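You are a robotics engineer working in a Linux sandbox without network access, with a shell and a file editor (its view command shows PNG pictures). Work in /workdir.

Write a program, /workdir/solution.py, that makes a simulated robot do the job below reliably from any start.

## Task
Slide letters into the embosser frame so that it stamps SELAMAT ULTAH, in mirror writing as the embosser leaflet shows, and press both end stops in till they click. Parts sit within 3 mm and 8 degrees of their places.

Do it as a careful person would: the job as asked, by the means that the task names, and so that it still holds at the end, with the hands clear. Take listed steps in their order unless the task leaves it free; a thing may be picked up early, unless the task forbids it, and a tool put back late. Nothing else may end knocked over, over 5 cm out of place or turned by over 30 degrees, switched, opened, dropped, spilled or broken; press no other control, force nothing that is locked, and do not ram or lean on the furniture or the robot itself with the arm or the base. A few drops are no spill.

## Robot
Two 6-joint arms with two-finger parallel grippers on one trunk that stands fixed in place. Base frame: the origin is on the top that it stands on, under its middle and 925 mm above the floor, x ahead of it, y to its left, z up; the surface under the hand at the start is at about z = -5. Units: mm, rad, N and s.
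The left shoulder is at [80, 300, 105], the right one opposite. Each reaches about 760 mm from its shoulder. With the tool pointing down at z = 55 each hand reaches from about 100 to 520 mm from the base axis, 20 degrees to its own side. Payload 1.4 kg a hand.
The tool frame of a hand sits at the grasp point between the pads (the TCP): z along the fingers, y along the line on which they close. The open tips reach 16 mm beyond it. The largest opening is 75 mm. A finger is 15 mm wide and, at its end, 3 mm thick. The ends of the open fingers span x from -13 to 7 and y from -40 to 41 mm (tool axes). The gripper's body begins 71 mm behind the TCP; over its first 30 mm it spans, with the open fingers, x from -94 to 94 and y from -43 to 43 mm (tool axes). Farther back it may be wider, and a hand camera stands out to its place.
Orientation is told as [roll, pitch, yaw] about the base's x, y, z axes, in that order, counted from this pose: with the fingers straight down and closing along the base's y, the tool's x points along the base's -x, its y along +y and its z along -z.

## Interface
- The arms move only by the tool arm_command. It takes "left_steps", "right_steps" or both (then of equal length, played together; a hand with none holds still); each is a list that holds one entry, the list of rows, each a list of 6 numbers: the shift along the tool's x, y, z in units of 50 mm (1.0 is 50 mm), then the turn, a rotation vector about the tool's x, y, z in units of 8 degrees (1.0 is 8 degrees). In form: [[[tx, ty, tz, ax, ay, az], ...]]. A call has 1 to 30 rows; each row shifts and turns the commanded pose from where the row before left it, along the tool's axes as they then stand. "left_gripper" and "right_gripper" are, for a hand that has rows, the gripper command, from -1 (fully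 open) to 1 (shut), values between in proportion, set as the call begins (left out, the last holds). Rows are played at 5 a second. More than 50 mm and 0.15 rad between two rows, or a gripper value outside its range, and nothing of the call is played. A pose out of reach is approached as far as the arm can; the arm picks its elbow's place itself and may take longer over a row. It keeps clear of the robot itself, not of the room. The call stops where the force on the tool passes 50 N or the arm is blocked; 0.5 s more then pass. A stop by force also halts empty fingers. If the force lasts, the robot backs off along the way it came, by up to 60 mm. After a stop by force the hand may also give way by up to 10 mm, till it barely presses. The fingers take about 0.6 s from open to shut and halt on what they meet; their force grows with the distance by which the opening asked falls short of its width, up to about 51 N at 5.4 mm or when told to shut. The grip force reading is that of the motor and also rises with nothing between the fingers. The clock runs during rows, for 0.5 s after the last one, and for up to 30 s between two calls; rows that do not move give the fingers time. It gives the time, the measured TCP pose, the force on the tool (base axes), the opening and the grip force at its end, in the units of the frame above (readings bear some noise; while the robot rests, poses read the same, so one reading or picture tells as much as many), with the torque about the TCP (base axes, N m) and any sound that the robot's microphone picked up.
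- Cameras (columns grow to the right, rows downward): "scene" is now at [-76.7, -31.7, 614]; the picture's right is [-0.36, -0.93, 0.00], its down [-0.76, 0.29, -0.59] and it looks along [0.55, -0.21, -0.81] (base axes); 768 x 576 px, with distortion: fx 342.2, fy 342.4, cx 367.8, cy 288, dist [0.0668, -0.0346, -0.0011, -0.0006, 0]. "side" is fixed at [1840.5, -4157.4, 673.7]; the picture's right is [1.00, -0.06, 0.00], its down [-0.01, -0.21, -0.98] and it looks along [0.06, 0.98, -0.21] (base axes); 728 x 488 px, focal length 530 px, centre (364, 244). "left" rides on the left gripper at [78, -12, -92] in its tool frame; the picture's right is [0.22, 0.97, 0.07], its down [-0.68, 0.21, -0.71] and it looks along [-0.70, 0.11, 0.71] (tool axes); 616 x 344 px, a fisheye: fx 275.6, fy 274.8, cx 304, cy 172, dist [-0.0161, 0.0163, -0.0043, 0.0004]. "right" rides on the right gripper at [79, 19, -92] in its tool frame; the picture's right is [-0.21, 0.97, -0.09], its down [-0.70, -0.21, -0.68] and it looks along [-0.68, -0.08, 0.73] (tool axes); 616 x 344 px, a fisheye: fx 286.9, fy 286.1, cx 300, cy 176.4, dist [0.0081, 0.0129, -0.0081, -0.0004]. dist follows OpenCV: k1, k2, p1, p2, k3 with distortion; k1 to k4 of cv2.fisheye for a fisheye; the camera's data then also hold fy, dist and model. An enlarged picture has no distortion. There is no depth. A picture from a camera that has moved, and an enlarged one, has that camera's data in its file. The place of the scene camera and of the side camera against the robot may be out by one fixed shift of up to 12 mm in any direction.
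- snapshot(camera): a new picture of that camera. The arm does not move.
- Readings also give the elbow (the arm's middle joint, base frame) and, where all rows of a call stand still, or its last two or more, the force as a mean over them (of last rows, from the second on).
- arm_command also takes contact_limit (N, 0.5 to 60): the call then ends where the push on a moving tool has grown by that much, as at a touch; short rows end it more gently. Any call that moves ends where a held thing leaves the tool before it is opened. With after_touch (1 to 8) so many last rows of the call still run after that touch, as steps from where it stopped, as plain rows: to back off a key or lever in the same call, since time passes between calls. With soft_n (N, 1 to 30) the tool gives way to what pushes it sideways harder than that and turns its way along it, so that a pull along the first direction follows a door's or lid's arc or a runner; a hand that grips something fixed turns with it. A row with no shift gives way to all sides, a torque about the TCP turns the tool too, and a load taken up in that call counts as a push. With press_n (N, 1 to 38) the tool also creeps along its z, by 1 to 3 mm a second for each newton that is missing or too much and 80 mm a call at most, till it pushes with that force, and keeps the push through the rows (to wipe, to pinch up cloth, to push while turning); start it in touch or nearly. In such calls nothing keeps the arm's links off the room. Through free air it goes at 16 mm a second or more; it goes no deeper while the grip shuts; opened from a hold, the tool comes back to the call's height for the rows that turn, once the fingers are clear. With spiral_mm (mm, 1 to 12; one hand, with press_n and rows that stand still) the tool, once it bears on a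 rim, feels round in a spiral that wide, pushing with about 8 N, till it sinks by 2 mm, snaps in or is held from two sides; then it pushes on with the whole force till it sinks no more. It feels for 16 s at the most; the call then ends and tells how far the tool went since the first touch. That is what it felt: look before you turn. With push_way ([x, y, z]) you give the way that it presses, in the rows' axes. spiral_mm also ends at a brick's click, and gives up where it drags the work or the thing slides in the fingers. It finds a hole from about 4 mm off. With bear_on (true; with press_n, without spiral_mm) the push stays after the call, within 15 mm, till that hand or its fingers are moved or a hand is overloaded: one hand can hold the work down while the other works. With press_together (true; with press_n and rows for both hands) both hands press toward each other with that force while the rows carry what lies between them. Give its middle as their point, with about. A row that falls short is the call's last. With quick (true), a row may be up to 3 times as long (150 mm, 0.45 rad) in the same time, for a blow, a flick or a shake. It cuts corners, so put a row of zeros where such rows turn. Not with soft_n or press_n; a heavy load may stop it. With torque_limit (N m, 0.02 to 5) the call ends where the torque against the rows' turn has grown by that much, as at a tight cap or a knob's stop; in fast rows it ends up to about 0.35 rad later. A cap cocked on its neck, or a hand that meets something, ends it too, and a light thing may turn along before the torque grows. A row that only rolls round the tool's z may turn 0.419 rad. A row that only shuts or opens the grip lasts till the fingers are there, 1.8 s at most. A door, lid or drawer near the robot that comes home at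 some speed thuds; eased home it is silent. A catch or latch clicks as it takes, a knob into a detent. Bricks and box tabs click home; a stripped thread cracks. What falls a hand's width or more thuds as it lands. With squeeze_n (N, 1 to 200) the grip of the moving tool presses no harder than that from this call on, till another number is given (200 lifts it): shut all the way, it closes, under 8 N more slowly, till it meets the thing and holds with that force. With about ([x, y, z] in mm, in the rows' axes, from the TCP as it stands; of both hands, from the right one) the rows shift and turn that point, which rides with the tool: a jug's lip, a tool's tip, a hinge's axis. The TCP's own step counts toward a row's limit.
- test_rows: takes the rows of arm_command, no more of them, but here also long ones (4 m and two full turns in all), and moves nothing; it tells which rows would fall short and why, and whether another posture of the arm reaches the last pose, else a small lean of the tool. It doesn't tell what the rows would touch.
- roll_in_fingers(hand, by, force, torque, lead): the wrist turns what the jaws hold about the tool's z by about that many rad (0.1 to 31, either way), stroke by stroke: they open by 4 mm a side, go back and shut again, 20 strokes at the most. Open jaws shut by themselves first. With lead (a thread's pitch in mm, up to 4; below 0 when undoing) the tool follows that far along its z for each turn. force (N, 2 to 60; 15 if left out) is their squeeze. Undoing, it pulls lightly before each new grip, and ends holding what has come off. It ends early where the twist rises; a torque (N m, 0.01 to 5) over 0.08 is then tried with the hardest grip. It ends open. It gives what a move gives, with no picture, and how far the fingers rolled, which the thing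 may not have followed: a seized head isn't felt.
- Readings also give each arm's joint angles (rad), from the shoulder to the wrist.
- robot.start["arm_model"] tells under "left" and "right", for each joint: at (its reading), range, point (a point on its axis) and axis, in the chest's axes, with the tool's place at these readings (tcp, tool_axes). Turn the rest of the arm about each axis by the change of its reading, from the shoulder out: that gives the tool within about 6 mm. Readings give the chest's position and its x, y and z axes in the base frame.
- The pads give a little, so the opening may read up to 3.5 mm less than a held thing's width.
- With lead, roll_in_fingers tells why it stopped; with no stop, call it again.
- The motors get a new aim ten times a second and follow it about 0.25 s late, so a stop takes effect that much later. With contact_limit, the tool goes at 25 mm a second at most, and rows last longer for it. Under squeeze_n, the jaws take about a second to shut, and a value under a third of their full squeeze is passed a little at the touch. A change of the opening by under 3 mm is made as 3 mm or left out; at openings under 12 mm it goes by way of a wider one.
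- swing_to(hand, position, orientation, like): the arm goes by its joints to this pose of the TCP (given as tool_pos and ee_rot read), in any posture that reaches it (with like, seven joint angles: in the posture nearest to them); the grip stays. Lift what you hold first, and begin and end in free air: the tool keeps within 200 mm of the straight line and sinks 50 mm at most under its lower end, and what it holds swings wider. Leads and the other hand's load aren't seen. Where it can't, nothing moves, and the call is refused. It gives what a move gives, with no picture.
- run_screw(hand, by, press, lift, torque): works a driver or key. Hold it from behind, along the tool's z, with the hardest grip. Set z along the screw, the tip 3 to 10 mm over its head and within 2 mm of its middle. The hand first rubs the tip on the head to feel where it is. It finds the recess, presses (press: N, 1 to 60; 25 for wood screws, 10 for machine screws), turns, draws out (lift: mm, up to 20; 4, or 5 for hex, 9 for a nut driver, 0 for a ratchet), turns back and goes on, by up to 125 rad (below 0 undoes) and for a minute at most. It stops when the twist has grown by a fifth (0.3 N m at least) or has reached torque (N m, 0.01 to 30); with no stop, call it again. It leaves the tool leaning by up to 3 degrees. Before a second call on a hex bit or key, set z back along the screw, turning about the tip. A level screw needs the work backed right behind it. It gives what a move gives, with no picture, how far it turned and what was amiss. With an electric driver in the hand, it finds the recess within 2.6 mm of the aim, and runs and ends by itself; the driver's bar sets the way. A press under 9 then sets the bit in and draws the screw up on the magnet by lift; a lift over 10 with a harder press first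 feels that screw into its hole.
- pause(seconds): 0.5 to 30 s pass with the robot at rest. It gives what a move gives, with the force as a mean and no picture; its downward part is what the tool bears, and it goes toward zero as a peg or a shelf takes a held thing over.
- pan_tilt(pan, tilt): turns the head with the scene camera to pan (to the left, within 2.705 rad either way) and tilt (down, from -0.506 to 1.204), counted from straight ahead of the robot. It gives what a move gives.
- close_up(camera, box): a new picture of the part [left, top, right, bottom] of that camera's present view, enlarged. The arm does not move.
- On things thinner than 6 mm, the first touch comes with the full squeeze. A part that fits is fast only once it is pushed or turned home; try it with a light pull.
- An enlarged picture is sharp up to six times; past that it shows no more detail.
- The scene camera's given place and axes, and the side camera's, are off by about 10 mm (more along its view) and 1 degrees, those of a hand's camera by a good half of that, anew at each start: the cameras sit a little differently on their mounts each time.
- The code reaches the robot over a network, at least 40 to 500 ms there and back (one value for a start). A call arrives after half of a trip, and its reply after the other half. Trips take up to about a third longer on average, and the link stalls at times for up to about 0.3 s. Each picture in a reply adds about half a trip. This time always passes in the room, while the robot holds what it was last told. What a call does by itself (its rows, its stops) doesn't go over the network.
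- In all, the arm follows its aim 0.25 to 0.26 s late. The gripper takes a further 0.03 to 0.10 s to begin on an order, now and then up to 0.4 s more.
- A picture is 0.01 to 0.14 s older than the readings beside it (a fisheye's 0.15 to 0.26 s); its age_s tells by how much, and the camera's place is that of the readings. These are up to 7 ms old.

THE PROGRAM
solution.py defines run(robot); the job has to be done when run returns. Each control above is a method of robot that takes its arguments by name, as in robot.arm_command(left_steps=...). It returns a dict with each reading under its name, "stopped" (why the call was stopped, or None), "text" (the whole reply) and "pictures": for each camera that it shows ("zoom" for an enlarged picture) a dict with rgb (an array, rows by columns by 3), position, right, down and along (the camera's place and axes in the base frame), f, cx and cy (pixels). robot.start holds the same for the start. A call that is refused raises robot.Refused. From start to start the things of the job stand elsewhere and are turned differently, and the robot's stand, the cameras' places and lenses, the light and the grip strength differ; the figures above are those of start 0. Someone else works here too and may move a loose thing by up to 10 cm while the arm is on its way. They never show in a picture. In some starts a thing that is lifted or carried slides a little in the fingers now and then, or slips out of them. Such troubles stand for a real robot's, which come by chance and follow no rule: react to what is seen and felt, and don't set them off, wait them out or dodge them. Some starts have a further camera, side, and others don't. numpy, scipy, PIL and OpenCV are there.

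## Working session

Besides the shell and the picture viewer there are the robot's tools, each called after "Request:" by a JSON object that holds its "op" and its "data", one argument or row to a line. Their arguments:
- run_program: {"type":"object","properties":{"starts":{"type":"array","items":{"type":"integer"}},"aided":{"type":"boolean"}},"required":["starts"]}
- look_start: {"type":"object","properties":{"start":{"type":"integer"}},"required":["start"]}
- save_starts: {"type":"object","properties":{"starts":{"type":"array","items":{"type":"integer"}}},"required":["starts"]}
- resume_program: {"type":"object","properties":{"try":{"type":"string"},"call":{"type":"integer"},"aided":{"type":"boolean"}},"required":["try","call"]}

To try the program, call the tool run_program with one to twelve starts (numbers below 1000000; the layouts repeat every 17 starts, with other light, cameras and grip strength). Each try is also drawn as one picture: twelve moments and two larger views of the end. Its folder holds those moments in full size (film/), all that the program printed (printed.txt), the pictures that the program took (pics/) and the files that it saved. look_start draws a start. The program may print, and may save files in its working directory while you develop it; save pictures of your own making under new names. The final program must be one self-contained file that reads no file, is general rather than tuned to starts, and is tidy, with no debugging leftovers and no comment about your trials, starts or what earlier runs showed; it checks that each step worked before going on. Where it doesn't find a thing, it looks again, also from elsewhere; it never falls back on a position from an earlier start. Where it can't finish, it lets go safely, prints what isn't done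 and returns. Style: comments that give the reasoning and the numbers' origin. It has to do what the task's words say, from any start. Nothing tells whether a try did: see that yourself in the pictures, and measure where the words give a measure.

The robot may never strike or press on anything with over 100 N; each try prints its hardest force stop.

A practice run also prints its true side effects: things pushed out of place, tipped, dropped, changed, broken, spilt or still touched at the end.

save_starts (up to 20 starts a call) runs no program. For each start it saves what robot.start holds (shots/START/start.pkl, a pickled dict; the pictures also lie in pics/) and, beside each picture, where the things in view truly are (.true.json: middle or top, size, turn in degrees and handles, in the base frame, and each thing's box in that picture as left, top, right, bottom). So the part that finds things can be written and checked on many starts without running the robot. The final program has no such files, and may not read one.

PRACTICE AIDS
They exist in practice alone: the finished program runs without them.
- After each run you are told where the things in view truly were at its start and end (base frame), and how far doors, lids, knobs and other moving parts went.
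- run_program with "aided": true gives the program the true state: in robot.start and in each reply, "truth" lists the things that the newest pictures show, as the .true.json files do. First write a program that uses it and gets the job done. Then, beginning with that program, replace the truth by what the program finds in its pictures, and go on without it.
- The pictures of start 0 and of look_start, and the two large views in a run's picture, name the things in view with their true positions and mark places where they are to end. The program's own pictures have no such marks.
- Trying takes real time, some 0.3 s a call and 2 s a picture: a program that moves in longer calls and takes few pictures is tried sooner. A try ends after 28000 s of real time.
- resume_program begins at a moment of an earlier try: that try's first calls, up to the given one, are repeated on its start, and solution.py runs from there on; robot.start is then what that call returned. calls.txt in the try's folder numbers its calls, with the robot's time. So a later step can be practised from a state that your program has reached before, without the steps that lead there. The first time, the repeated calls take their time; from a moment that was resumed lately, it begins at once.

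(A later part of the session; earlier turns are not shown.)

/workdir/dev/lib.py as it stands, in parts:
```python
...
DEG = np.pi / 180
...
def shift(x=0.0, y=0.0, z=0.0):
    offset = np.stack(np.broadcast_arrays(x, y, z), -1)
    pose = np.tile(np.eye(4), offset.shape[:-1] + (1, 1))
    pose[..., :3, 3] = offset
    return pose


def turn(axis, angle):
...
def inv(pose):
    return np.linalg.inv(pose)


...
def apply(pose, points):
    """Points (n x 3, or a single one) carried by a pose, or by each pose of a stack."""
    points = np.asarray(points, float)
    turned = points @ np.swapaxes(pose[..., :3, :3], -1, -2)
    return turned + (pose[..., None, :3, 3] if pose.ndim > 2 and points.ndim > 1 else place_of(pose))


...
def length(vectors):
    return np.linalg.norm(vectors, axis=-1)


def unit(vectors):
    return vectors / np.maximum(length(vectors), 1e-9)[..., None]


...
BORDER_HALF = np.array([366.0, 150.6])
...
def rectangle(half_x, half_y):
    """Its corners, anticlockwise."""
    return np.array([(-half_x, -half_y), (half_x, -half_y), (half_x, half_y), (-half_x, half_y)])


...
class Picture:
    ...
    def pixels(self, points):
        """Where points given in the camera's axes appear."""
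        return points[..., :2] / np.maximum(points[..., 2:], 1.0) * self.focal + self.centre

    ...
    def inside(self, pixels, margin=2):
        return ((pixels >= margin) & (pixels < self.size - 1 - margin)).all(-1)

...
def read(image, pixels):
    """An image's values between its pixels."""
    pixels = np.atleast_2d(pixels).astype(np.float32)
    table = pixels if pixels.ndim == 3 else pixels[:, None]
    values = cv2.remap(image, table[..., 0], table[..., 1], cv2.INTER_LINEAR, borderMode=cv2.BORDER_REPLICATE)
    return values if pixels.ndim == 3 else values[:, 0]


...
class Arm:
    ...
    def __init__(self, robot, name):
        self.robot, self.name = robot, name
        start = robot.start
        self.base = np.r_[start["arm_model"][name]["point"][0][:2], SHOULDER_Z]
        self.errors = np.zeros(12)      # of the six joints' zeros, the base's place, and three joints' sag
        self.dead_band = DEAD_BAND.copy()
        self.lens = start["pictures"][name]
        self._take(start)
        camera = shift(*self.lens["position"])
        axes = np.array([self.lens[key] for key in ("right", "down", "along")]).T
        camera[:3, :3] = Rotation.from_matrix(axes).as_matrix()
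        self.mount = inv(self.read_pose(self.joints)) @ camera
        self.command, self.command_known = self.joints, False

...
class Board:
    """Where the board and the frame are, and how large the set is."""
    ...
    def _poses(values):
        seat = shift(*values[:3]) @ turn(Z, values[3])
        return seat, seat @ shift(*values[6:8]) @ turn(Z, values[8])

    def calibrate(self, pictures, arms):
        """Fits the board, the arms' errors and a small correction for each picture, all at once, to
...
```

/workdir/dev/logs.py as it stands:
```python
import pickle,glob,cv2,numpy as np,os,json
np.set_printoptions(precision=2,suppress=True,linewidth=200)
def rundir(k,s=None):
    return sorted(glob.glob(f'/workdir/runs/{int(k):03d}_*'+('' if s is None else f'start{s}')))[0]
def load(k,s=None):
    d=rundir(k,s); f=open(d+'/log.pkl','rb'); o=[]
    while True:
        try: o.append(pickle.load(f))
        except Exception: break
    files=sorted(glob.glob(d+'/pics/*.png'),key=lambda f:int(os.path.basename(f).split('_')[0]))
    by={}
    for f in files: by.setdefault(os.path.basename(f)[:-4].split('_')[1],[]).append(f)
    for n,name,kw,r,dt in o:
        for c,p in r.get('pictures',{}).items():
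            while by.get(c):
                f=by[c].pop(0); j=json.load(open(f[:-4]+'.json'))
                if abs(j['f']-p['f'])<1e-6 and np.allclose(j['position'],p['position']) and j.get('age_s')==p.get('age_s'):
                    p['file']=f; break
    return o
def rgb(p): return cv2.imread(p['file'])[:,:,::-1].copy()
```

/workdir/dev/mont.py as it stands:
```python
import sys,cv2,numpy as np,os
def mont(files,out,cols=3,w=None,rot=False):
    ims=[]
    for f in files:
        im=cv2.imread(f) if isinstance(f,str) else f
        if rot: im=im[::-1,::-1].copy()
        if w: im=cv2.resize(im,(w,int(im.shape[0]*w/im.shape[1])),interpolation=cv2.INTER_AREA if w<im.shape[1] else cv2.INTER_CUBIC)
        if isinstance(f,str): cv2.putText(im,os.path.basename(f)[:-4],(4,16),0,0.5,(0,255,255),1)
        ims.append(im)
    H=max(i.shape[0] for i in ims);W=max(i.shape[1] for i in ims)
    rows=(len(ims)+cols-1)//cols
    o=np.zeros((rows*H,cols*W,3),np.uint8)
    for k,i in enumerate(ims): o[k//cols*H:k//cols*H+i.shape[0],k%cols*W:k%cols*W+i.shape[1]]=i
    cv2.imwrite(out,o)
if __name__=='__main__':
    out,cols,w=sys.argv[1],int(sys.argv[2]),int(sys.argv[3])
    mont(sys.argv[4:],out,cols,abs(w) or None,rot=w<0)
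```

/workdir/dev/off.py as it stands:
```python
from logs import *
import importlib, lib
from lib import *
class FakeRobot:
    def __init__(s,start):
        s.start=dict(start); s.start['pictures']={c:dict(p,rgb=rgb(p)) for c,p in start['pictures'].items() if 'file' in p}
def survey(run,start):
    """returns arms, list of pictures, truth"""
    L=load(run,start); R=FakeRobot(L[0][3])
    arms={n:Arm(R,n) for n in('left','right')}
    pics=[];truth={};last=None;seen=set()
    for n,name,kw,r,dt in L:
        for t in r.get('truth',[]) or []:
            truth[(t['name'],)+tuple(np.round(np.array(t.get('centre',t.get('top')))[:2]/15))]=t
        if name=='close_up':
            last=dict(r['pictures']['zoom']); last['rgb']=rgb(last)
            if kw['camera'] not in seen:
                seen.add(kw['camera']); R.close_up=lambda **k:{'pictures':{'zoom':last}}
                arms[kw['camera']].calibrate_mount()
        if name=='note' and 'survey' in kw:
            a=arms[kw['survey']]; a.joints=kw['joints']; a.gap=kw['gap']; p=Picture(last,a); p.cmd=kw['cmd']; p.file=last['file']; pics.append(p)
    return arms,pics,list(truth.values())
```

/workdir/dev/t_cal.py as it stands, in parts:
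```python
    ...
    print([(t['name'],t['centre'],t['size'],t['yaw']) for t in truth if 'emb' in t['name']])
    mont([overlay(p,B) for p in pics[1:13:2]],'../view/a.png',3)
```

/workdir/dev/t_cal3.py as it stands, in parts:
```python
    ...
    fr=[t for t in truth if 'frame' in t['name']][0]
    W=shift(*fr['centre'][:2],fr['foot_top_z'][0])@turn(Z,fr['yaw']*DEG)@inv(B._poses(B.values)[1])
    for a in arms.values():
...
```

Request:
{"op": "run_program", "data": {
  "starts": [0,10]
}}

```text
start 0: the program ran to its end; ended at 427 s after 280 calls; force stops 0; side effects: none; picture: runs/008_start0/film.png
truly, at the start (base frame, mm): letter s tile middle [365.0, 113.0, 21.0], turned 98.0 degrees; letter e tile middle [179.0, -221.0, 21.0], turned -156.0 degrees; letter l tile middle [494.0, -303.0, 21.0], turned 20.0 degrees; letter a tile middle [323.0, 10.0, 21.0], turned -114.0 degrees; letter m tile middle [471.0, -45.0, 21.0], turned -31.0 degrees; letter a tile middle [205.0, -123.0, 21.0], turned 63.0 degrees; letter t tile middle [223.0, -277.0, 21.0], turned 178.0 degrees; letter u tile middle [273.0, 197.0, 21.0], turned -159.0 degrees; letter a tile middle [408.0, -390.0, 21.0], turned -45.0 degrees; letter l tile middle [483.0, -101.0, 21.0], turned -147.0 degrees; letter t tile middle [438.0, -140.0, 21.0], turned 156.0 degrees; letter h tile middle [437.0, -89.0, 21.0], turned 112.0 degrees; end stop middle [464.0, 71.0, 19.0], turned 126.0 degrees; end stop middle [382.0, 5.0, 19.0], turned 100.0 degrees; letter f tile middle [326.0, -348.0, 21.0], turned -89.0 degrees; embosser board middle [334.0, -122.0, 7.0], turned -89.0 degrees
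truly, at the end (base frame, mm): letter s tile middle [365.0, 113.0, 21.0], turned 98.0 degrees; letter e tile middle [179.0, -221.0, 21.0], turned -156.0 degrees; letter l tile middle [494.0, -303.0, 21.0], turned 20.0 degrees; letter a tile middle [323.0, 10.0, 21.0], turned -114.0 degrees; letter m tile middle [471.0, -45.0, 21.0], turned -31.0 degrees; letter a tile middle [205.0, -123.0, 21.0], turned 63.0 degrees; letter t tile middle [223.0, -277.0, 21.0], turned 178.0 degrees; letter u tile middle [273.0, 197.0, 21.0], turned -159.0 degrees; letter a tile middle [408.0, -390.0, 21.0], turned -45.0 degrees; letter l tile middle [483.0, -101.0, 21.0], turned -147.0 degrees; letter t tile middle [438.0, -140.0, 21.0], turned 156.0 degrees; letter h tile middle [437.0, -89.0, 21.0], turned 112.0 degrees; end stop middle [464.0, 71.0, 19.0], turned 126.0 degrees; end stop middle [382.0, 5.0, 19.0], turned 100.0 degrees; embosser frame middle [302.0, -122.0, 20.0], turned -89.0 degrees; embosser board middle [334.0, -122.0, 7.0], turned -89.0 degrees

start 10: the program ran to its end; ended at 399 s after 280 calls; force stops 0; side effects: none; picture: runs/008_start10/film.png
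truly, at the start (base frame, mm): letter s tile middle [496.0, -183.0, 15.0], turned -24.0 degrees; letter e tile middle [445.0, 14.0, 15.0], turned 14.0 degrees; letter l tile middle [380.0, -215.0, 15.0], turned -110.0 degrees; letter a tile middle [526.0, 89.0, 15.0], turned -15.0 degrees; letter m tile middle [530.0, -96.0, 15.0], turned -23.0 degrees; letter a tile middle [481.0, 33.0, 15.0], turned -4.0 degrees; letter t tile middle [254.0, 162.0, 15.0], turned -48.0 degrees; letter u tile middle [365.0, 223.0, 15.0], turned -12.0 degrees; letter a tile middle [485.0, -38.0, 15.0], turned 71.0 degrees; letter l tile middle [253.0, -110.0, 15.0], turned 12.0 degrees; letter t tile middle [302.0, -320.0, 15.0], turned -149.0 degrees; letter h tile middle [263.0, -175.0, 15.0], turned -16.0 degrees; end stop middle [497.0, -274.0, 13.0], turned -136.0 degrees; end stop middle [583.0, -173.0, 2.0], turned 69.0 degrees; letter f tile middle [400.0, -297.0, 15.0], turned -84.0 degrees; letter k tile middle [360.0, 111.0, 15.0], turned -84.0 degrees
truly, at the end (base frame, mm): letter s tile middle [496.0, -183.0, 15.0], turned -24.0 degrees; letter e tile middle [445.0, 14.0, 15.0], turned 14.0 degrees; letter l tile middle [431.0, -258.0, 15.0], turned -100.0 degrees; letter a tile middle [526.0, 89.0, 15.0], turned -15.0 degrees; letter m tile middle [530.0, -96.0, 15.0], turned -23.0 degrees; letter a tile middle [481.0, 33.0, 15.0], turned -4.0 degrees; letter t tile middle [254.0, 162.0, 15.0], turned -48.0 degrees; letter u tile middle [365.0, 223.0, 15.0], turned -12.0 degrees; letter a tile middle [485.0, -38.0, 15.0], turned 71.0 degrees; letter l tile middle [253.0, -110.0, 15.0], turned 12.0 degrees; letter t tile middle [302.0, -320.0, 15.0], turned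 -149.0 degrees; letter h tile middle [263.0, -175.0, 15.0], turned -16.0 degrees; end stop middle [497.0, -274.0, 13.0], turned -136.0 degrees; end stop middle [583.0, -173.0, 2.0], turned 69.0 degrees; embosser frame middle [361.0, -95.0, 14.0], turned -84.0 degrees; letter f tile middle [400.0, -297.0, 15.0], turned -84.0 degrees
```

```bash
cd /workdir/dev; cat > t.py <<'EOF'
from logs import *
np.set_printoptions(precision=1)
for s in 0,10:
    N=[kw for n,name,kw,r,dt in load(8,s) if name=='note']
    for m in range(8):
        print(s,m,*[f"{E.mean(0)} sd {E.std(0)} |" for pi in range(3) for E in [1000*np.array([k['err'] for k in N if k['pi']==pi and k['mode']==m])]])
for k in N[-12:]: print(k['want']*1000,(k['err']+k['want'])*1000)
EOF
python3 t.py
```

```text
0 0 [-2.3 -3.   6.2 -4.8  1.  -0.7] sd [2.2 1.8 3.9 2.4 1.2 1.4] | [-4.3  0.1  4.  -3.1  1.4 -0.8] sd [1.1 1.3 5.8 4.2 0.7 1.9] | [-3.7  4.2 -0.8 -0.6  1.4 -0.4] sd [2.3 3.8 3.3 1.9 1.2 3.3] |
0 1 [-0.3 -5.4  6.7 -4.8  2.2  2. ] sd [1.5 4.6 9.7 6.2 1.7 2.5] | [-1.8 -2.7  0.1  1.   1.   1.9] sd [1.5 3.4 4.1 3.8 1.2 1.7] | [-4.4  8.7 -5.3  0.8  2.3 -0. ] sd [3.5 4.  3.7 2.7 1.9 3.3] |
0 2 [-0.3  1.2  4.3 -4.7 -0.1  1.5] sd [2.2 3.1 5.7 3.3 2.2 2.7] | [-2.   1.3  6.5 -4.6  0.7  0.5] sd [1.7 2.  4.5 3.2 1.4 2.1] | [-0.3  7.2 -2.6  3.1 -0.2 -0.2] sd [3.  2.9 3.8 2.4 2.1 2.8] |
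0 3 [ 1.3  1.4  3.3 -3.6  0.2  1.8] sd [0.9 2.  2.4 2.5 2.1 2. ] | [-3.8  0.7  6.  -1.7 -2.4 -2.7] sd [1.8 2.1 2.8 2.8 2.3 1. ] | [-0.3  8.3 -1.4  2.4 -2.  -0.6] sd [3.4 3.3 3.  2.2 2.4 3.6] |
0 4 [ 0.5  2.4  2.2 -2.5 -1.5 -1.4] sd [2.  1.8 4.8 4.3 2.3 2.2] | [-0.8 -0.4  7.9 -3.3 -0.9  1.2] sd [2.4 3.9 6.4 5.8 1.8 1.7] | [ 0.4  8.2 -2.2  2.  -2.3  0.2] sd [2.8 3.1 3.6 3.1 1.7 2.8] |
0 5 [-0.4  3.4 -0.  -0.1  0.2  0.2] sd [1.7 2.2 6.2 4.5 1.7 1.7] | [-1.6  4.4  1.8 -1.8 -2.2 -2.3] sd [1.6 2.6 6.1 3.8 2.4 2.5] | [-1.5  8.2 -1.9  3.5 -1.5 -0.5] sd [2.7 2.6 2.3 1.1 2.3 1.6] |
0 6 [-0.6  4.7 -2.3  1.1  0.3 -1. ] sd [2.  2.2 3.2 2.1 1.2 1.3] | [-1.5  2.5  1.9 -0.3 -0.4 -0.5] sd [1.8 2.1 4.4 4.2 1.2 1.4] | [ 0.   7.5  0.4 -0.4 -0.2 -1.2] sd [1.3 2.4 2.  1.6 1.3 1.9] |
0 7 [-1.6  0.8 -0.5  1.7 -0.3 -0.4] sd [1.4 2.2 2.4 3.1 2.  1.9] | [-1.6  3.5 -0.7  0.2 -0.5 -0.9] sd [1.8 3.2 3.4 3.6 2.2 3.3] | [-0.1  4.9 -3.1  1.8  1.8  1.1] sd [3.3 3.6 3.6 2.8 3.  2.5] |
10 0 [-2.1 -1.5  5.3 -4.1  2.1  1.2] sd [2.2 3.  6.6 3.  1.3 2.7] | [ 1.1  4.9  3.5 -6.8  4.3  4.4] sd [2.1 4.1 4.5 2.6 1.1 3.8] | [ 3.2  8.2  1.1 -5.   4.3  3.9] sd [2.2 2.3 3.  2.2 1.2 2.3] |
10 1 [ 0.9 -0.6 -0.1 -1.4  2.4  2.9] sd [2.8 3.6 4.  3.2 2.3 2.3] | [ 1.9  7.4  0.9 -4.9  4.1  4.2] sd [2.6 3.8 3.7 3.9 2.  2.6] | [ 2.6  8.   4.5 -6.   2.9  3.5] sd [3.5 3.2 2.6 1.4 1.2 3.4] |
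10 2 [-3.  -2.6  7.8 -4.3  0.3 -1.2] sd [1.7 3.7 4.1 3.7 1.2 2.3] | [ 1.8  5.5  5.6 -5.   1.6  1.4] sd [1.1 4.  5.4 3.8 1.9 2.3] | [ 3.3  7.1  5.5 -3.3  1.9  3.5] sd [2.4 3.  3.5 2.6 2.3 4. ] |
10 3 [-0.2  0.7  6.6 -3.  -1.5 -0.8] sd [1.7 3.3 5.2 5.  1.6 2.6] | [ 0.6  2.4 12.4 -8.3  0.4 -0.3] sd [1.5 3.5 3.6 2.2 1.6 3.1] | [ 4.6  9.9  4.9 -4.   1.3  2.5] sd [2.3 3.2 3.6 2.  2.8 3.2] |
10 4 [ 0.5  1.   3.7 -1.3 -0.3  0.5] sd [2.  2.9 2.3 3.7 1.7 3.2] | [ 1.5  0.9  5.  -2.6  0.5 -1.2] sd [2.5 2.8 6.6 4.6 1.9 3.7] | [ 1.2  6.1  5.7 -4.3  3.3  2. ] sd [3.9 2.7 3.9 4.4 2.7 4.6] |
10 5 [0.9 1.7 1.9 0.  0.5 0.8] sd [1.3 2.1 2.5 2.8 1.2 2.5] | [ 0.5  3.3  5.6 -3.3  0.1 -0.1] sd [1.4 2.8 6.5 4.9 1.8 1.2] | [ 4.6  5.8  7.4 -4.5 -0.1  3.5] sd [2.3 2.8 3.5 2.6 1.8 3.5] |
10 6 [ 1.6  0.5  3.6 -1.2  1.6  1.4] sd [1.3 1.  5.2 3.7 0.9 2.1] | [ 1.   3.   6.5 -4.3  0.8  0.3] sd [1.8 2.3 4.4 3.  1.6 1.9] | [ 5.1  6.2  8.1 -6.   0.9  4. ] sd [1.8 2.5 2.7 2.  1.4 1.7] |
10 7 [ 1.7  1.9  1.4 -2.3  2.2  2.9] sd [2.  3.  2.9 2.5 2.8 2.3] | [ 0.8  3.7  1.8 -1.3  2.6  0. ] sd [2.  3.5 4.5 3.8 2.2 2.3] | [ 5.1  2.3  3.6 -2.5  1.5  3.3] sd [2.3 3.7 2.5 2.7 2.3 2.3] |
[ -6.8  -3.  -10.4   2.5  -4.2 -19.8] [ -0.2  -0.8  -7.8   5.7  -0.5 -14.2]
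[  0.2   1.6 -11.4  -0.4  -1.5   5.5] [ 5.4  8.2 -9.6 -4.   0.9 10.4]
[ -4.1 -10.9   8.    3.9   0.7   0.5] [ -4.  -11.8  15.5   3.2   1.3   3. ]
[ -1.2   1.6  -3.2  -6.4  -5.5 -12.8] [  1.5   6.8  -1.6 -11.   -7.2 -10.5]
[-5.8  1.4 -3.6 10.8  1.1 -0.7] [-2.3  7.7  0.4  8.4  4.3  0.7]
[ -5.5  -6.7 -12.8   4.   -0.9   1.5] [  0.7  -5.2 -10.4   1.7  -1.8   7.7]
[  2.3  -7.3   7.9  -6.8  -2.3 -13.2] [ 10.3 -10.9  16.  -14.7  -2.9 -10.7]
[-17.    7.9 -11.8  14.7   5.   -0.8] [-10.6  14.1  -5.5  12.2   8.3  -1.6]
[-8.7 -7.3 -3.8 -0.2 -9.5 -0.7] [  0.4 -11.9  -1.7  -6.   -9.1   0.3]
[-6.5  9.6 -8.3  3.1  2.3  3.2] [-1.8 14.6 -4.2  3.1  8.8  9.2]
[ -0.8 -13.9  -6.8   3.4  -2.2  -1.2] [  4.3 -13.1  -2.9   1.3  -2.9   0.2]
[-3.9  0.  -7.1 -0.4 -0.1 -9.6] [-0.   3.1 -7.7 -1.8  1.8 -3. ]
```

```bash
cd /workdir/dev; cat >> off.py <<'EOF'
def calibrated(run,s):
    f=f'/tmp/cal_{run}_{s}.pkl'
    arms,pics,truth=survey(run,s); B=Board(pics)
    if os.path.exists(f):
        B.values,E,C=pickle.load(open(f,'rb'))
        for a,e in zip(arms.values(),E): a.errors=e
        for p,c in zip(pics,C): p.correction=c
    else:
        B.calibrate(pics,list(arms.values())); pickle.dump((B.values,[a.errors for a in arms.values()],[p.correction for p in pics]),open(f,'wb'))
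    fr=[t for t in truth if 'embosser frame' in t['name']][0]
    W=B._poses(B.values)[1]@inv(shift(*fr['centre'][:2],fr['foot_top_z'][0])@turn(Z,fr['yaw']*DEG))
    for t in truth:
        if 'centre' in t: t['at']=apply(W,t['centre'])
    return arms,pics,truth,B
EOF
cat > t.py <<'EOF'
from off import *
from mont import mont
ims=[]
for s in 2,3,21,10:
    arms,pics,truth,B=calibrated(6,s)
    print(s,[(t['name'],t['centre'],t['size'],t['yaw'],t['foot_top_z']) for t in truth if 'tile' not in t['name'] and 'stop' not in t['name'] and 'centre' in t and abs(t['centre'][1])<1000])
    for t in truth:
        if ('tile' in t['name'] or 'stop' in t['name']) and t['foot_top_z'][0]<0:
            V=[]
            for p in pics:
                c=apply(inv(p.camera),t['at']); u=p.pixels(c)
                if c[2]>20 and p.inside(u,25): V.append((length(c),p,u,c[2]))
            for d,p,u,z in sorted(V,key=lambda v:v[0])[:8]:
                r=int(45*p.focal/z); im=cv2.getRectSubPix(cv2.imread(p.file),(2*r,2*r),tuple(u)); im=cv2.resize(im,(230,230),interpolation=cv2.INTER_CUBIC)[::-1,::-1].copy()
                cv2.putText(im,f'{s} {d:.0f}',(3,14),0,.5,(0,0,0),1); ims.append(im)
mont(ims,'../view/a.png',8)
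EOF
python3 t.py
```

```text
2 [('embosser frame', [354.0, -18.0, 16.0], [182.0, 87.0, 18.0], -94.0, [7.0, 25.0]), ('embosser board', [383.0, -19.0, 5.0], [720.0, 313.0, 20.0], -94.0, [-4.0, 15.0])]
3 [('rice vinegar bottle', [360.0, 432.0, 111.0], [80.0, 76.0, 242.0], 76.0, [-10.0, 232.0]), ('embosser frame', [333.0, -114.0, 13.0], [194.0, 93.0, 20.0], -89.0, [3.0, 22.0]), ('embosser board', [364.0, -114.0, 1.0], [768.0, 334.0, 21.0], -89.0, [-10.0, 11.0])]
21 [('embosser board', [338.0, 107.0, 8.0], [766.0, 333.0, 19.0], -97.0, [-2.0, 17.0]), ('embosser frame', [307.0, 111.0, 19.0], [194.0, 93.0, 18.0], -97.0, [10.0, 27.0])]
10 [('embosser frame', [361.0, -95.0, 14.0], [188.0, 90.0, 20.0], -84.0, [4.0, 24.0]), ('embosser board', [390.0, -92.0, 2.0], [743.0, 323.0, 22.0], -84.0, [-9.0, 13.0])]
```

View /workdir/view/a.png

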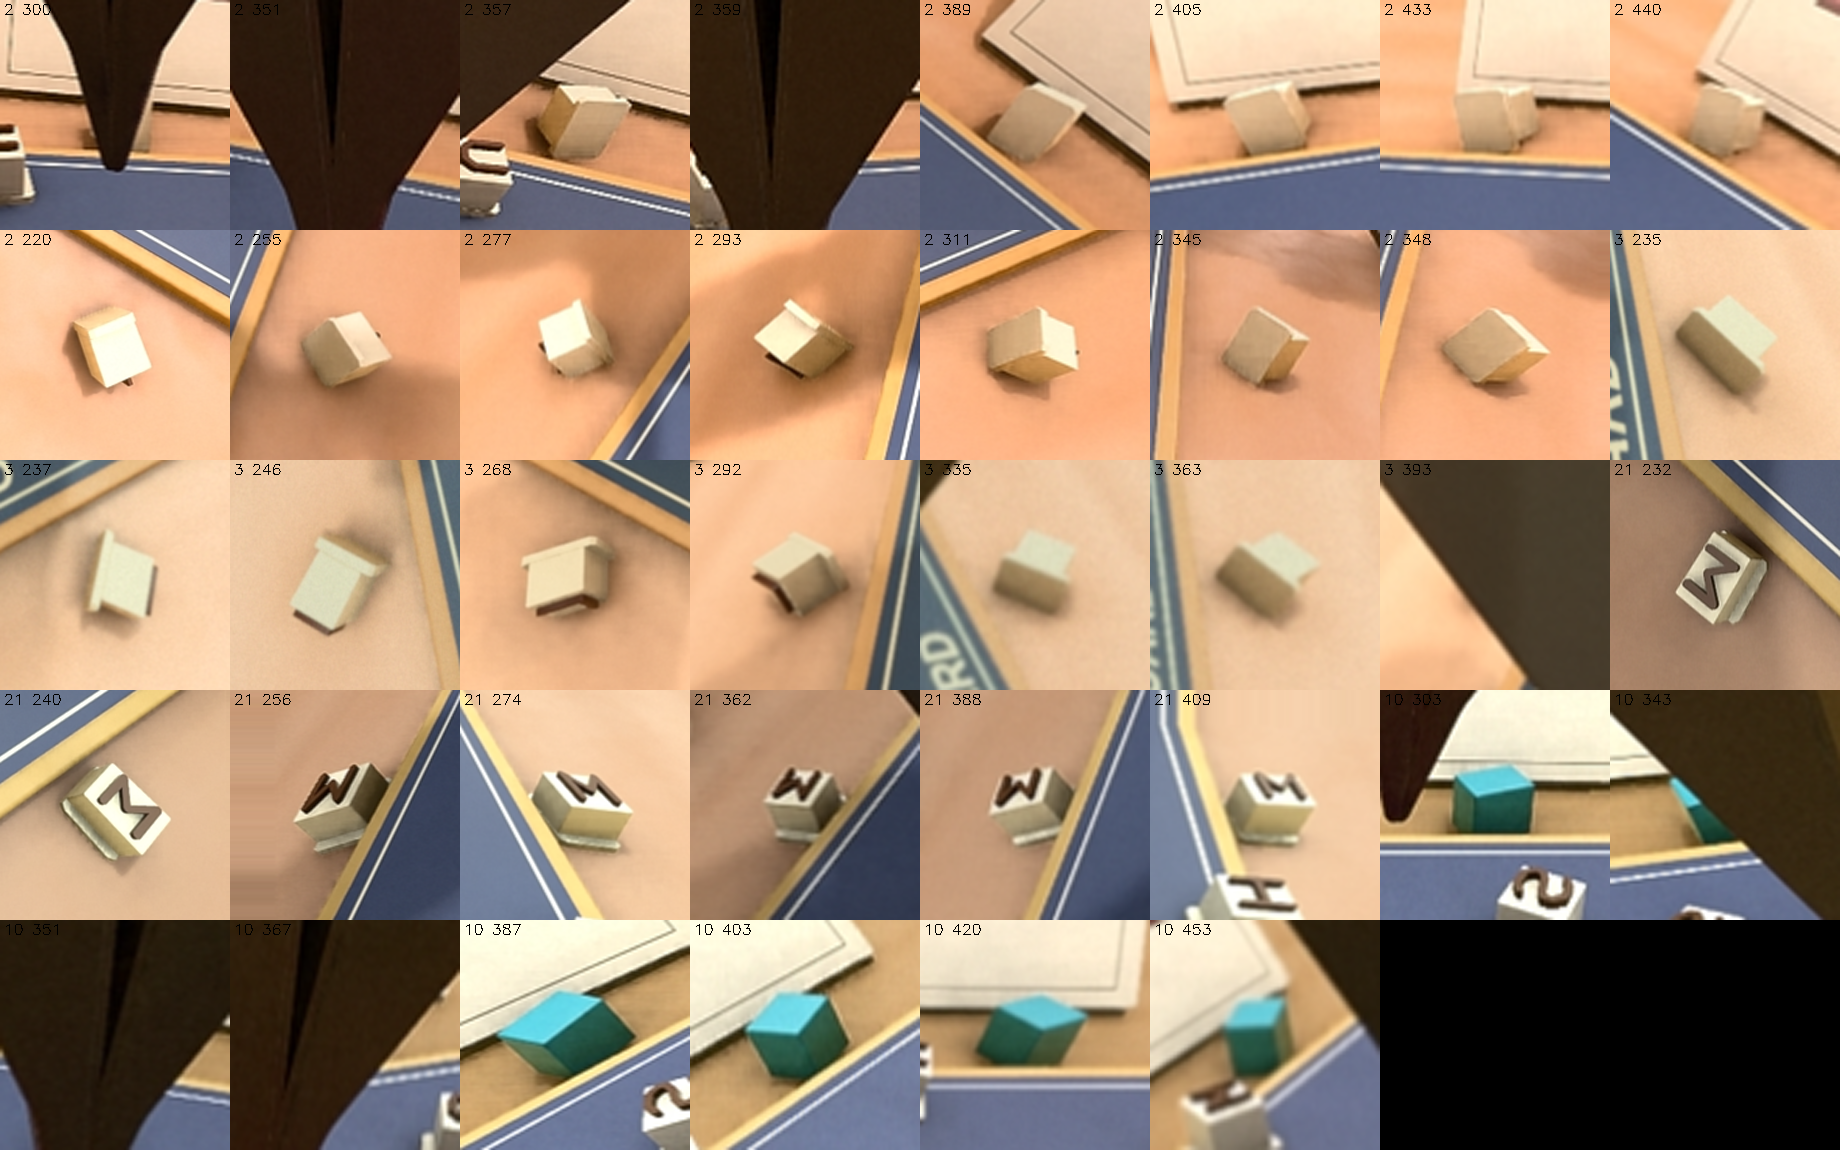

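Request:
{"op": "save_starts", "data": {
  "starts": [34,35,36,37,38,39,40,41,42,43,44,45,46,47,48,49,50]
}}

```text
shots/34: start.pkl, pics/000_scene.true.json, pics/000_right.true.json, pics/000_left.true.json, pics/000_side.true.json
shots/35: start.pkl, pics/000_scene.true.json, pics/000_right.true.json, pics/000_left.true.json, pics/000_side.true.json
shots/36: start.pkl, pics/000_scene.true.json, pics/000_right.true.json, pics/000_left.true.json, pics/000_side.true.json
shots/37: start.pkl, pics/000_scene.true.json, pics/000_right.true.json, pics/000_left.true.json, pics/000_side.true.json
shots/38: start.pkl, pics/000_scene.true.json, pics/000_right.true.json, pics/000_left.true.json, pics/000_side.true.json
shots/39: start.pkl, pics/000_scene.true.json, pics/000_right.true.json, pics/000_left.true.json, pics/000_side.true.json
shots/40: start.pkl, pics/000_scene.true.json, pics/000_right.true.json, pics/000_left.true.json, pics/000_side.true.json
shots/41: start.pkl, pics/000_scene.true.json, pics/000_right.true.json, pics/000_left.true.json, pics/000_side.true.json
shots/42: start.pkl, pics/000_scene.true.json, pics/000_right.true.json, pics/000_left.true.json, pics/000_side.true.json
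shots/43: start.pkl, pics/000_scene.true.json, pics/000_right.true.json, pics/000_left.true.json, pics/000_side.true.json
shots/44: start.pkl, pics/000_scene.true.json, pics/000_right.true.json, pics/000_left.true.json, pics/000_side.true.json
shots/45: start.pkl, pics/000_scene.true.json, pics/000_right.true.json, pics/000_left.true.json, pics/000_side.true.json
shots/46: start.pkl, pics/000_scene.true.json, pics/000_right.true.json, pics/000_left.true.json, pics/000_side.true.json
shots/47: start.pkl, pics/000_scene.true.json, pics/000_right.true.json, pics/000_left.true.json, pics/000_side.true.json
shots/48: start.pkl, pics/000_scene.true.json, pics/000_right.true.json, pics/000_left.true.json, pics/000_side.true.json
shots/49: start.pkl, pics/000_scene.true.json, pics/000_right.true.json, pics/000_left.true.json, pics/000_side.true.json
shots/50: start.pkl, pics/000_scene.true.json, pics/000_right.true.json, pics/000_left.true.json, pics/000_side.true.json
```

```bash
cd /workdir/dev; cat > t.py <<'EOF'
from off import *
from mont import mont
ims=[]
x,y=np.meshgrid(np.arange(760.,-40,-4),np.arange(760.,-760,-4),indexing='ij')
for s in range(34,51):
    S=pickle.load(open(f'../shots/{s}/start.pkl','rb')); out=np.zeros(x.shape+(3,),np.uint8)
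    for c in 'scene','left','right':
        p=S['pictures'][c]; R=np.array([p['right'],p['down'],p['along']]); P=(np.dstack([x,y,0*x])-p['position'])@R.T
        if c=='scene': u=P[...,:2]/P[...,2:]*p['f']+[p['cx'],p['cy']]; m=P[...,2]>0
        else:
            th=np.arccos(unit(P)[...,2]); u=unit(P[...,:2])*th[...,None]*p['f']+[p['cx'],p['cy']]; m=(y*(1 if c=='left' else -1)>0)&(x>330)&False
        h,w=p['rgb'].shape[:2]; m&=(u>0).all(-1)&(u<[w-1,h-1]).all(-1)
        out[m]=read(np.asarray(p['rgb']),u)[m]
    out=out[:,:,::-1].copy()
    for sg in 1,-1: cv2.rectangle(out,((760-sg*257)//4,(760-106)//4),((760-sg*343)//4,(760-492)//4),(0,255,0),1)
    cv2.putText(out,str(s),(3,14),0,.5,(0,255,255),1); ims.append(out)
mont(ims,'../view/a.png',4,475)
EOF
python3 t.py
```

```text
(no output)
```

View /workdir/view/a.png

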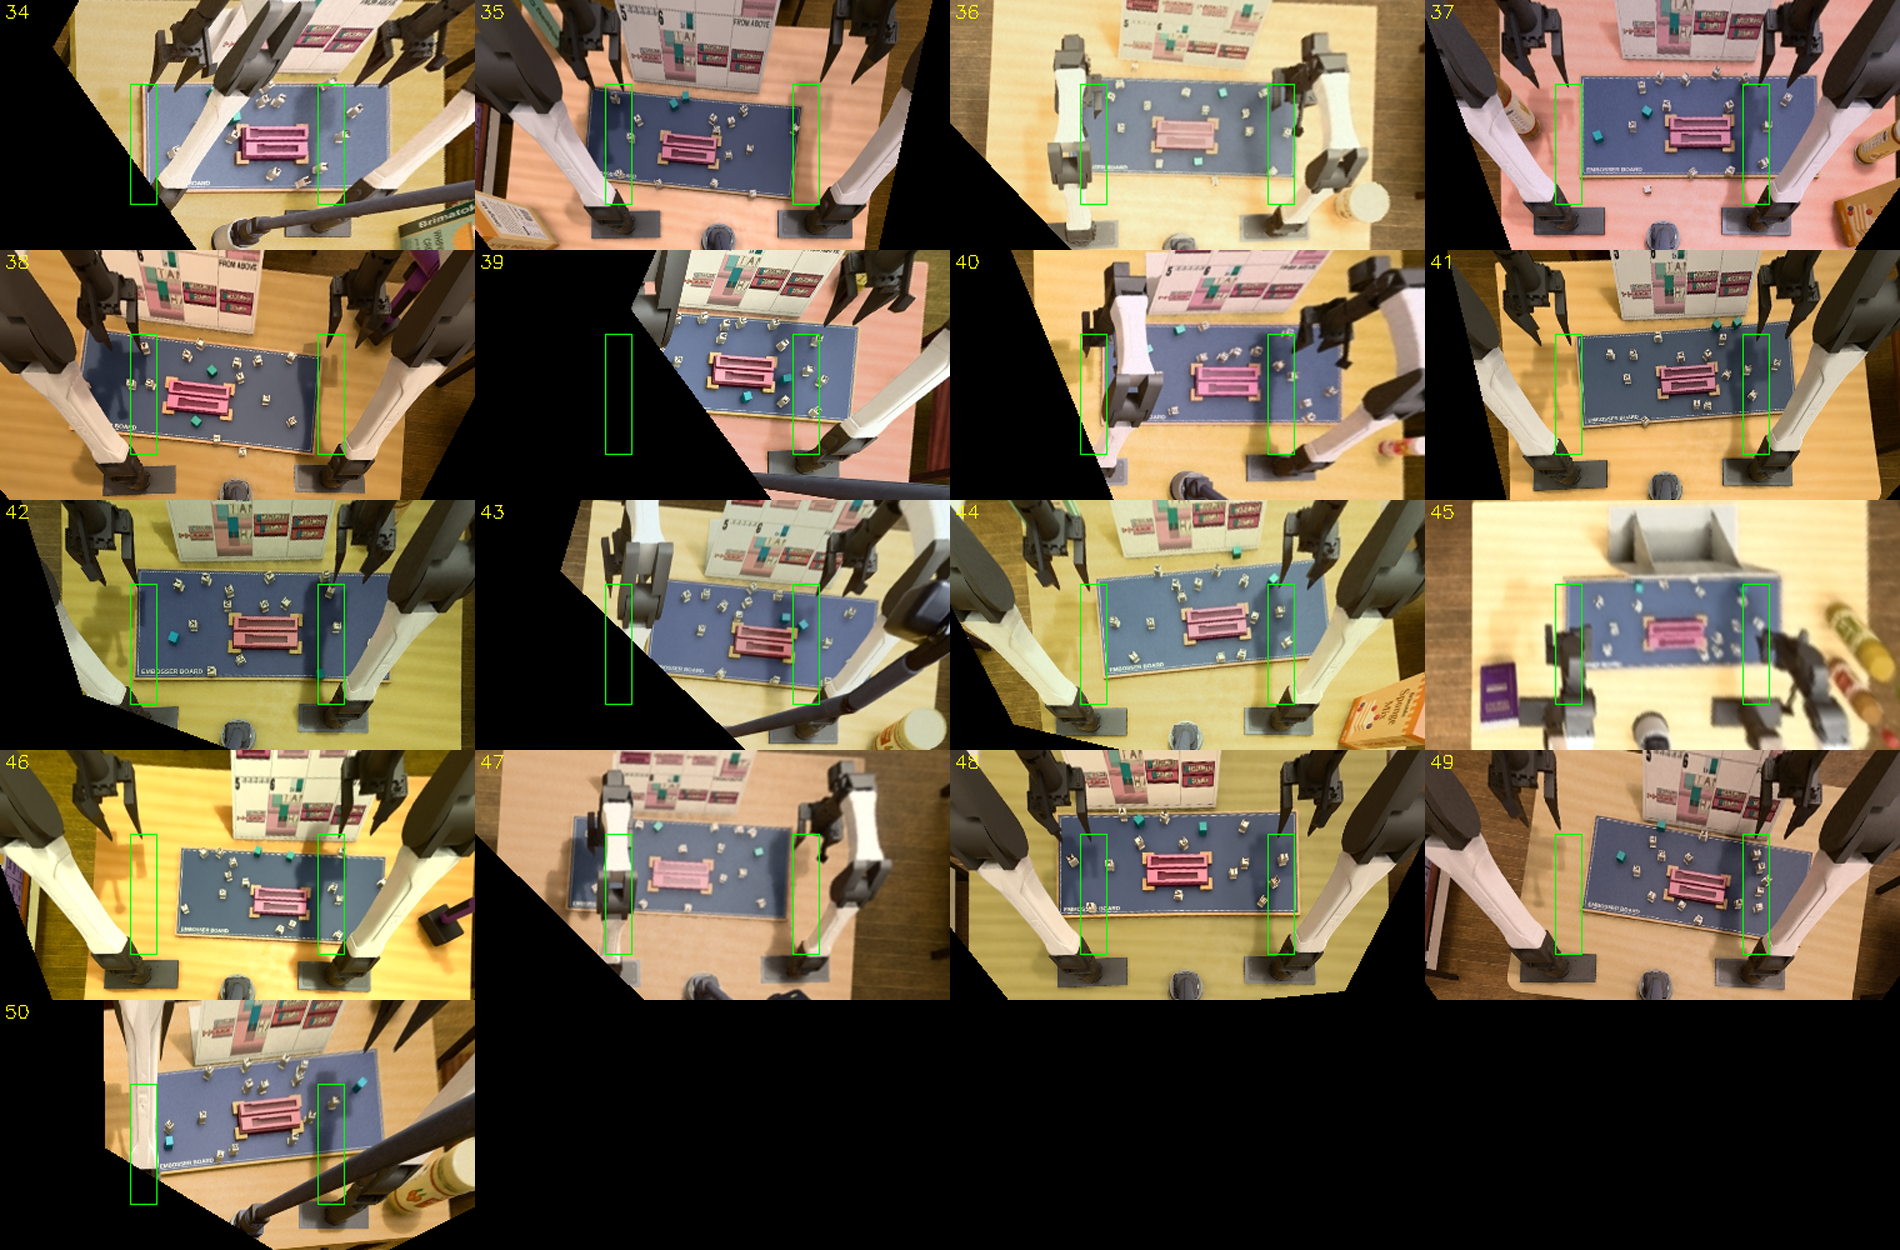

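```bash
cd /workdir/dev; cat > t.py <<'EOF'
from off import *
from mont import mont
ims=[]
for s in list(range(34,51))+[0,2,3,5,7,9,11,13,15,16]:
    S=pickle.load(open(f'../shots/{s}/start.pkl','rb'))
    for c in 'left','right':
        im=cv2.GaussianBlur(np.asarray(S['pictures'][c]['rgb'],np.float32),(0,0),1)[:190]
        v=im.reshape(-1,3); v=v[v.max(1)>45]+2
        a,b=np.log(v[:,0]/v[:,1]),np.log(v[:,2]/v[:,1])
        i=np.clip(((0.9-b)/1.8*200).astype(int),0,199); j=np.clip(((a+1.5)/3*200).astype(int),0,199)
        n=np.zeros((200,200)); np.add.at(n,(i,j),1); o=np.zeros((200,200,3)); np.add.at(o,(i,j),v)
        o=np.where(n[...,None]>=2,o/np.maximum(n,1)[...,None],0).clip(0,255).astype(np.uint8)[:,:,::-1].copy()
        o[100]=o[:,100]=110; o[0]=o[:,0]=255
        cv2.putText(o,f'{s}{c[0]}',(3,14),0,.5,(0,255,255),1); ims.append(o)
mont(ims,'../view/a.png',9)
EOF
python3 t.py
```

```text
(no output)
```

View /workdir/view/a.png

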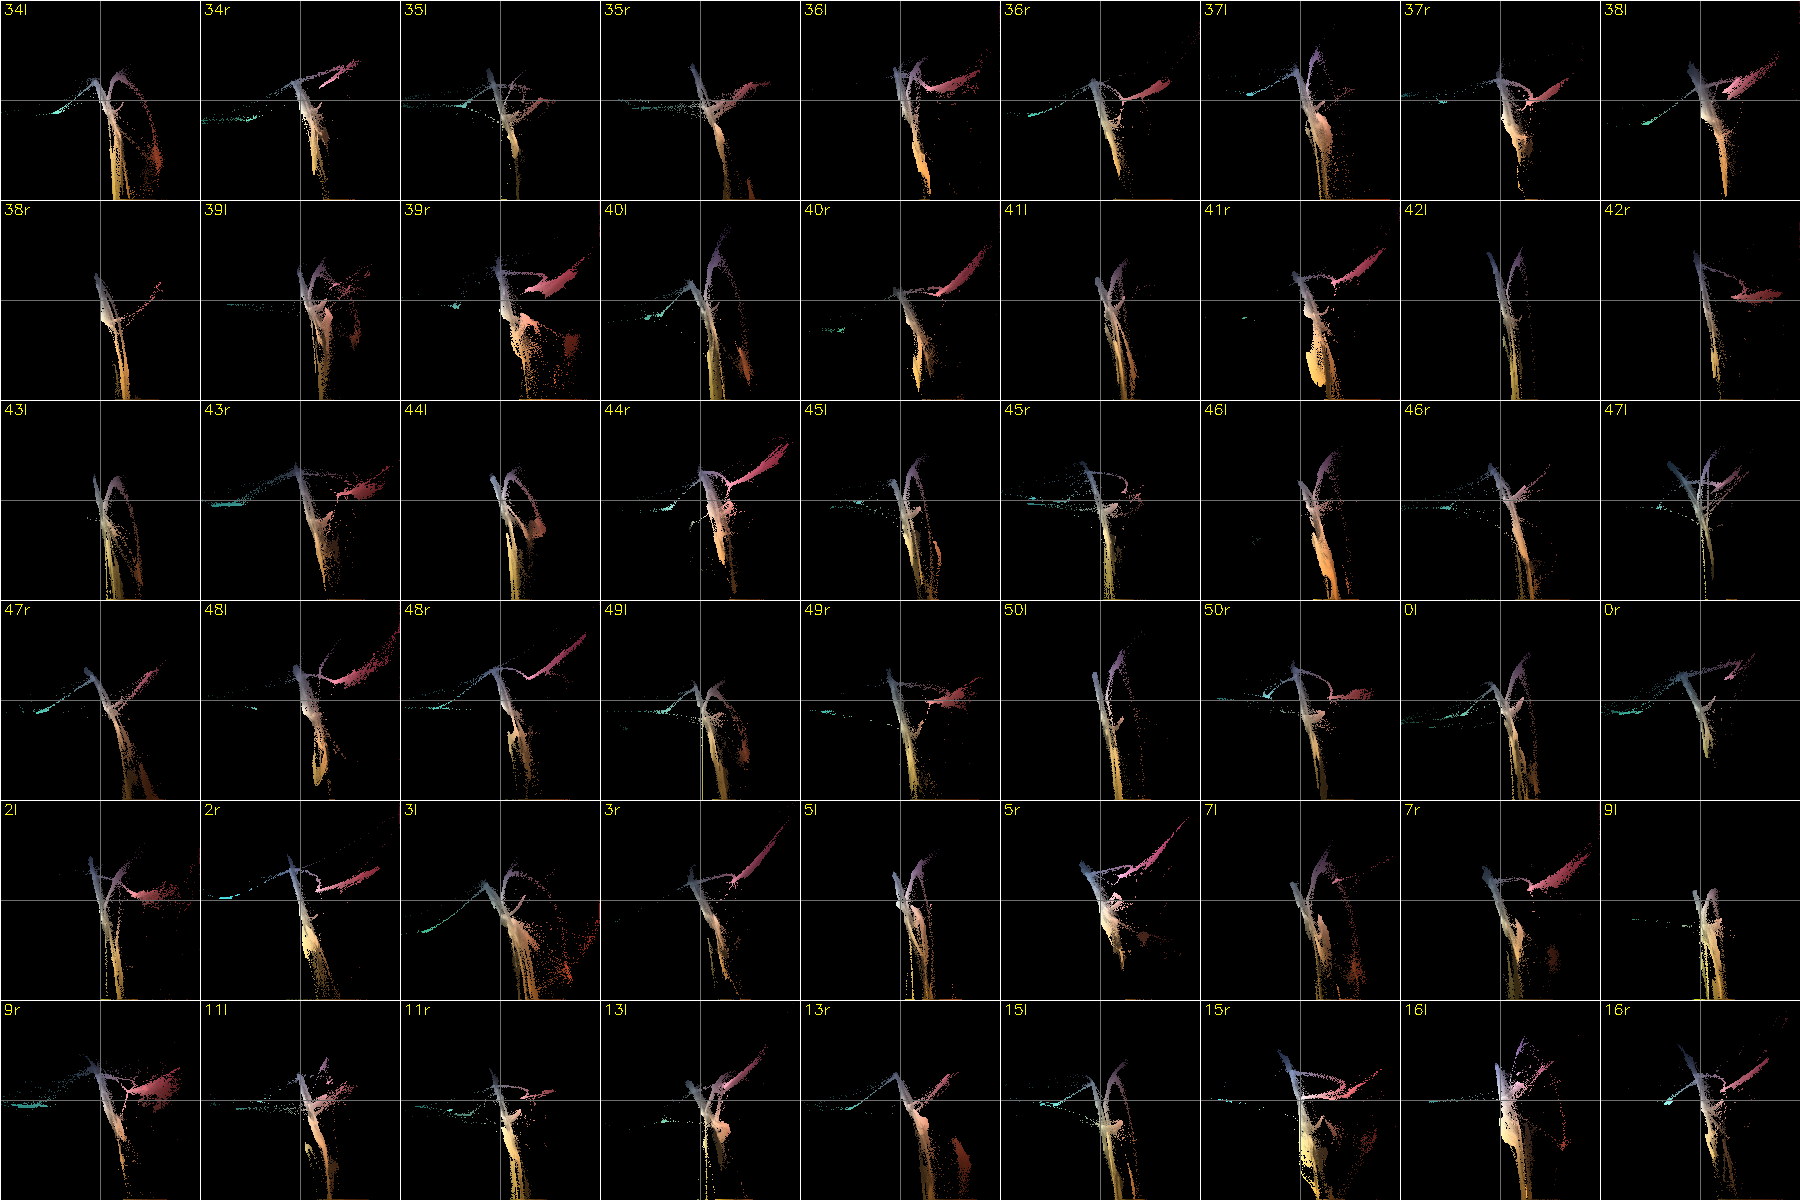

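```bash
cd /workdir/dev
cat > t.py <<'EOF'
from off import *
from mont import mont
ims=[]
for s,ks in (2,(11,24)),(10,(11,24)),(0,(11,3)),(13,(24,11)),(3,(11,3)),(21,(24,16)):
    arms,pics,truth,B=calibrated(6,s); S=B._poses(B.values)[0]; sc=B.values[4]
    x,y=np.meshgrid(np.arange(-300.,300,1),np.arange(290.,130,-1))
    for k in ks:
        p=pics[k]; P=apply(inv(p.camera)@S,np.dstack([x*sc,(y+30)*sc,0*x-13*B.values[5]])); im=read(p.rgb,p.pixels(P))[:,:,::-1].astype(np.uint8).copy()
        im=cv2.resize(im,None,fx=1.5,fy=1.5)
        for yy in 165,200,250: cv2.line(im,(0,int((290-yy)*1.5)),(900,int((290-yy)*1.5)),(0,255,0),1)
        for xx in -200,0,200: cv2.line(im,(int((300+xx)*1.5),0),(int((300+xx)*1.5),300),(0,255,0),1)
        cv2.putText(im,str(s),(3,14),0,.5,(0,255,255),1); ims.append(im)
mont(ims,'../view/a.png',2)
EOF
python3 t.py
```

```text
(no output)
```

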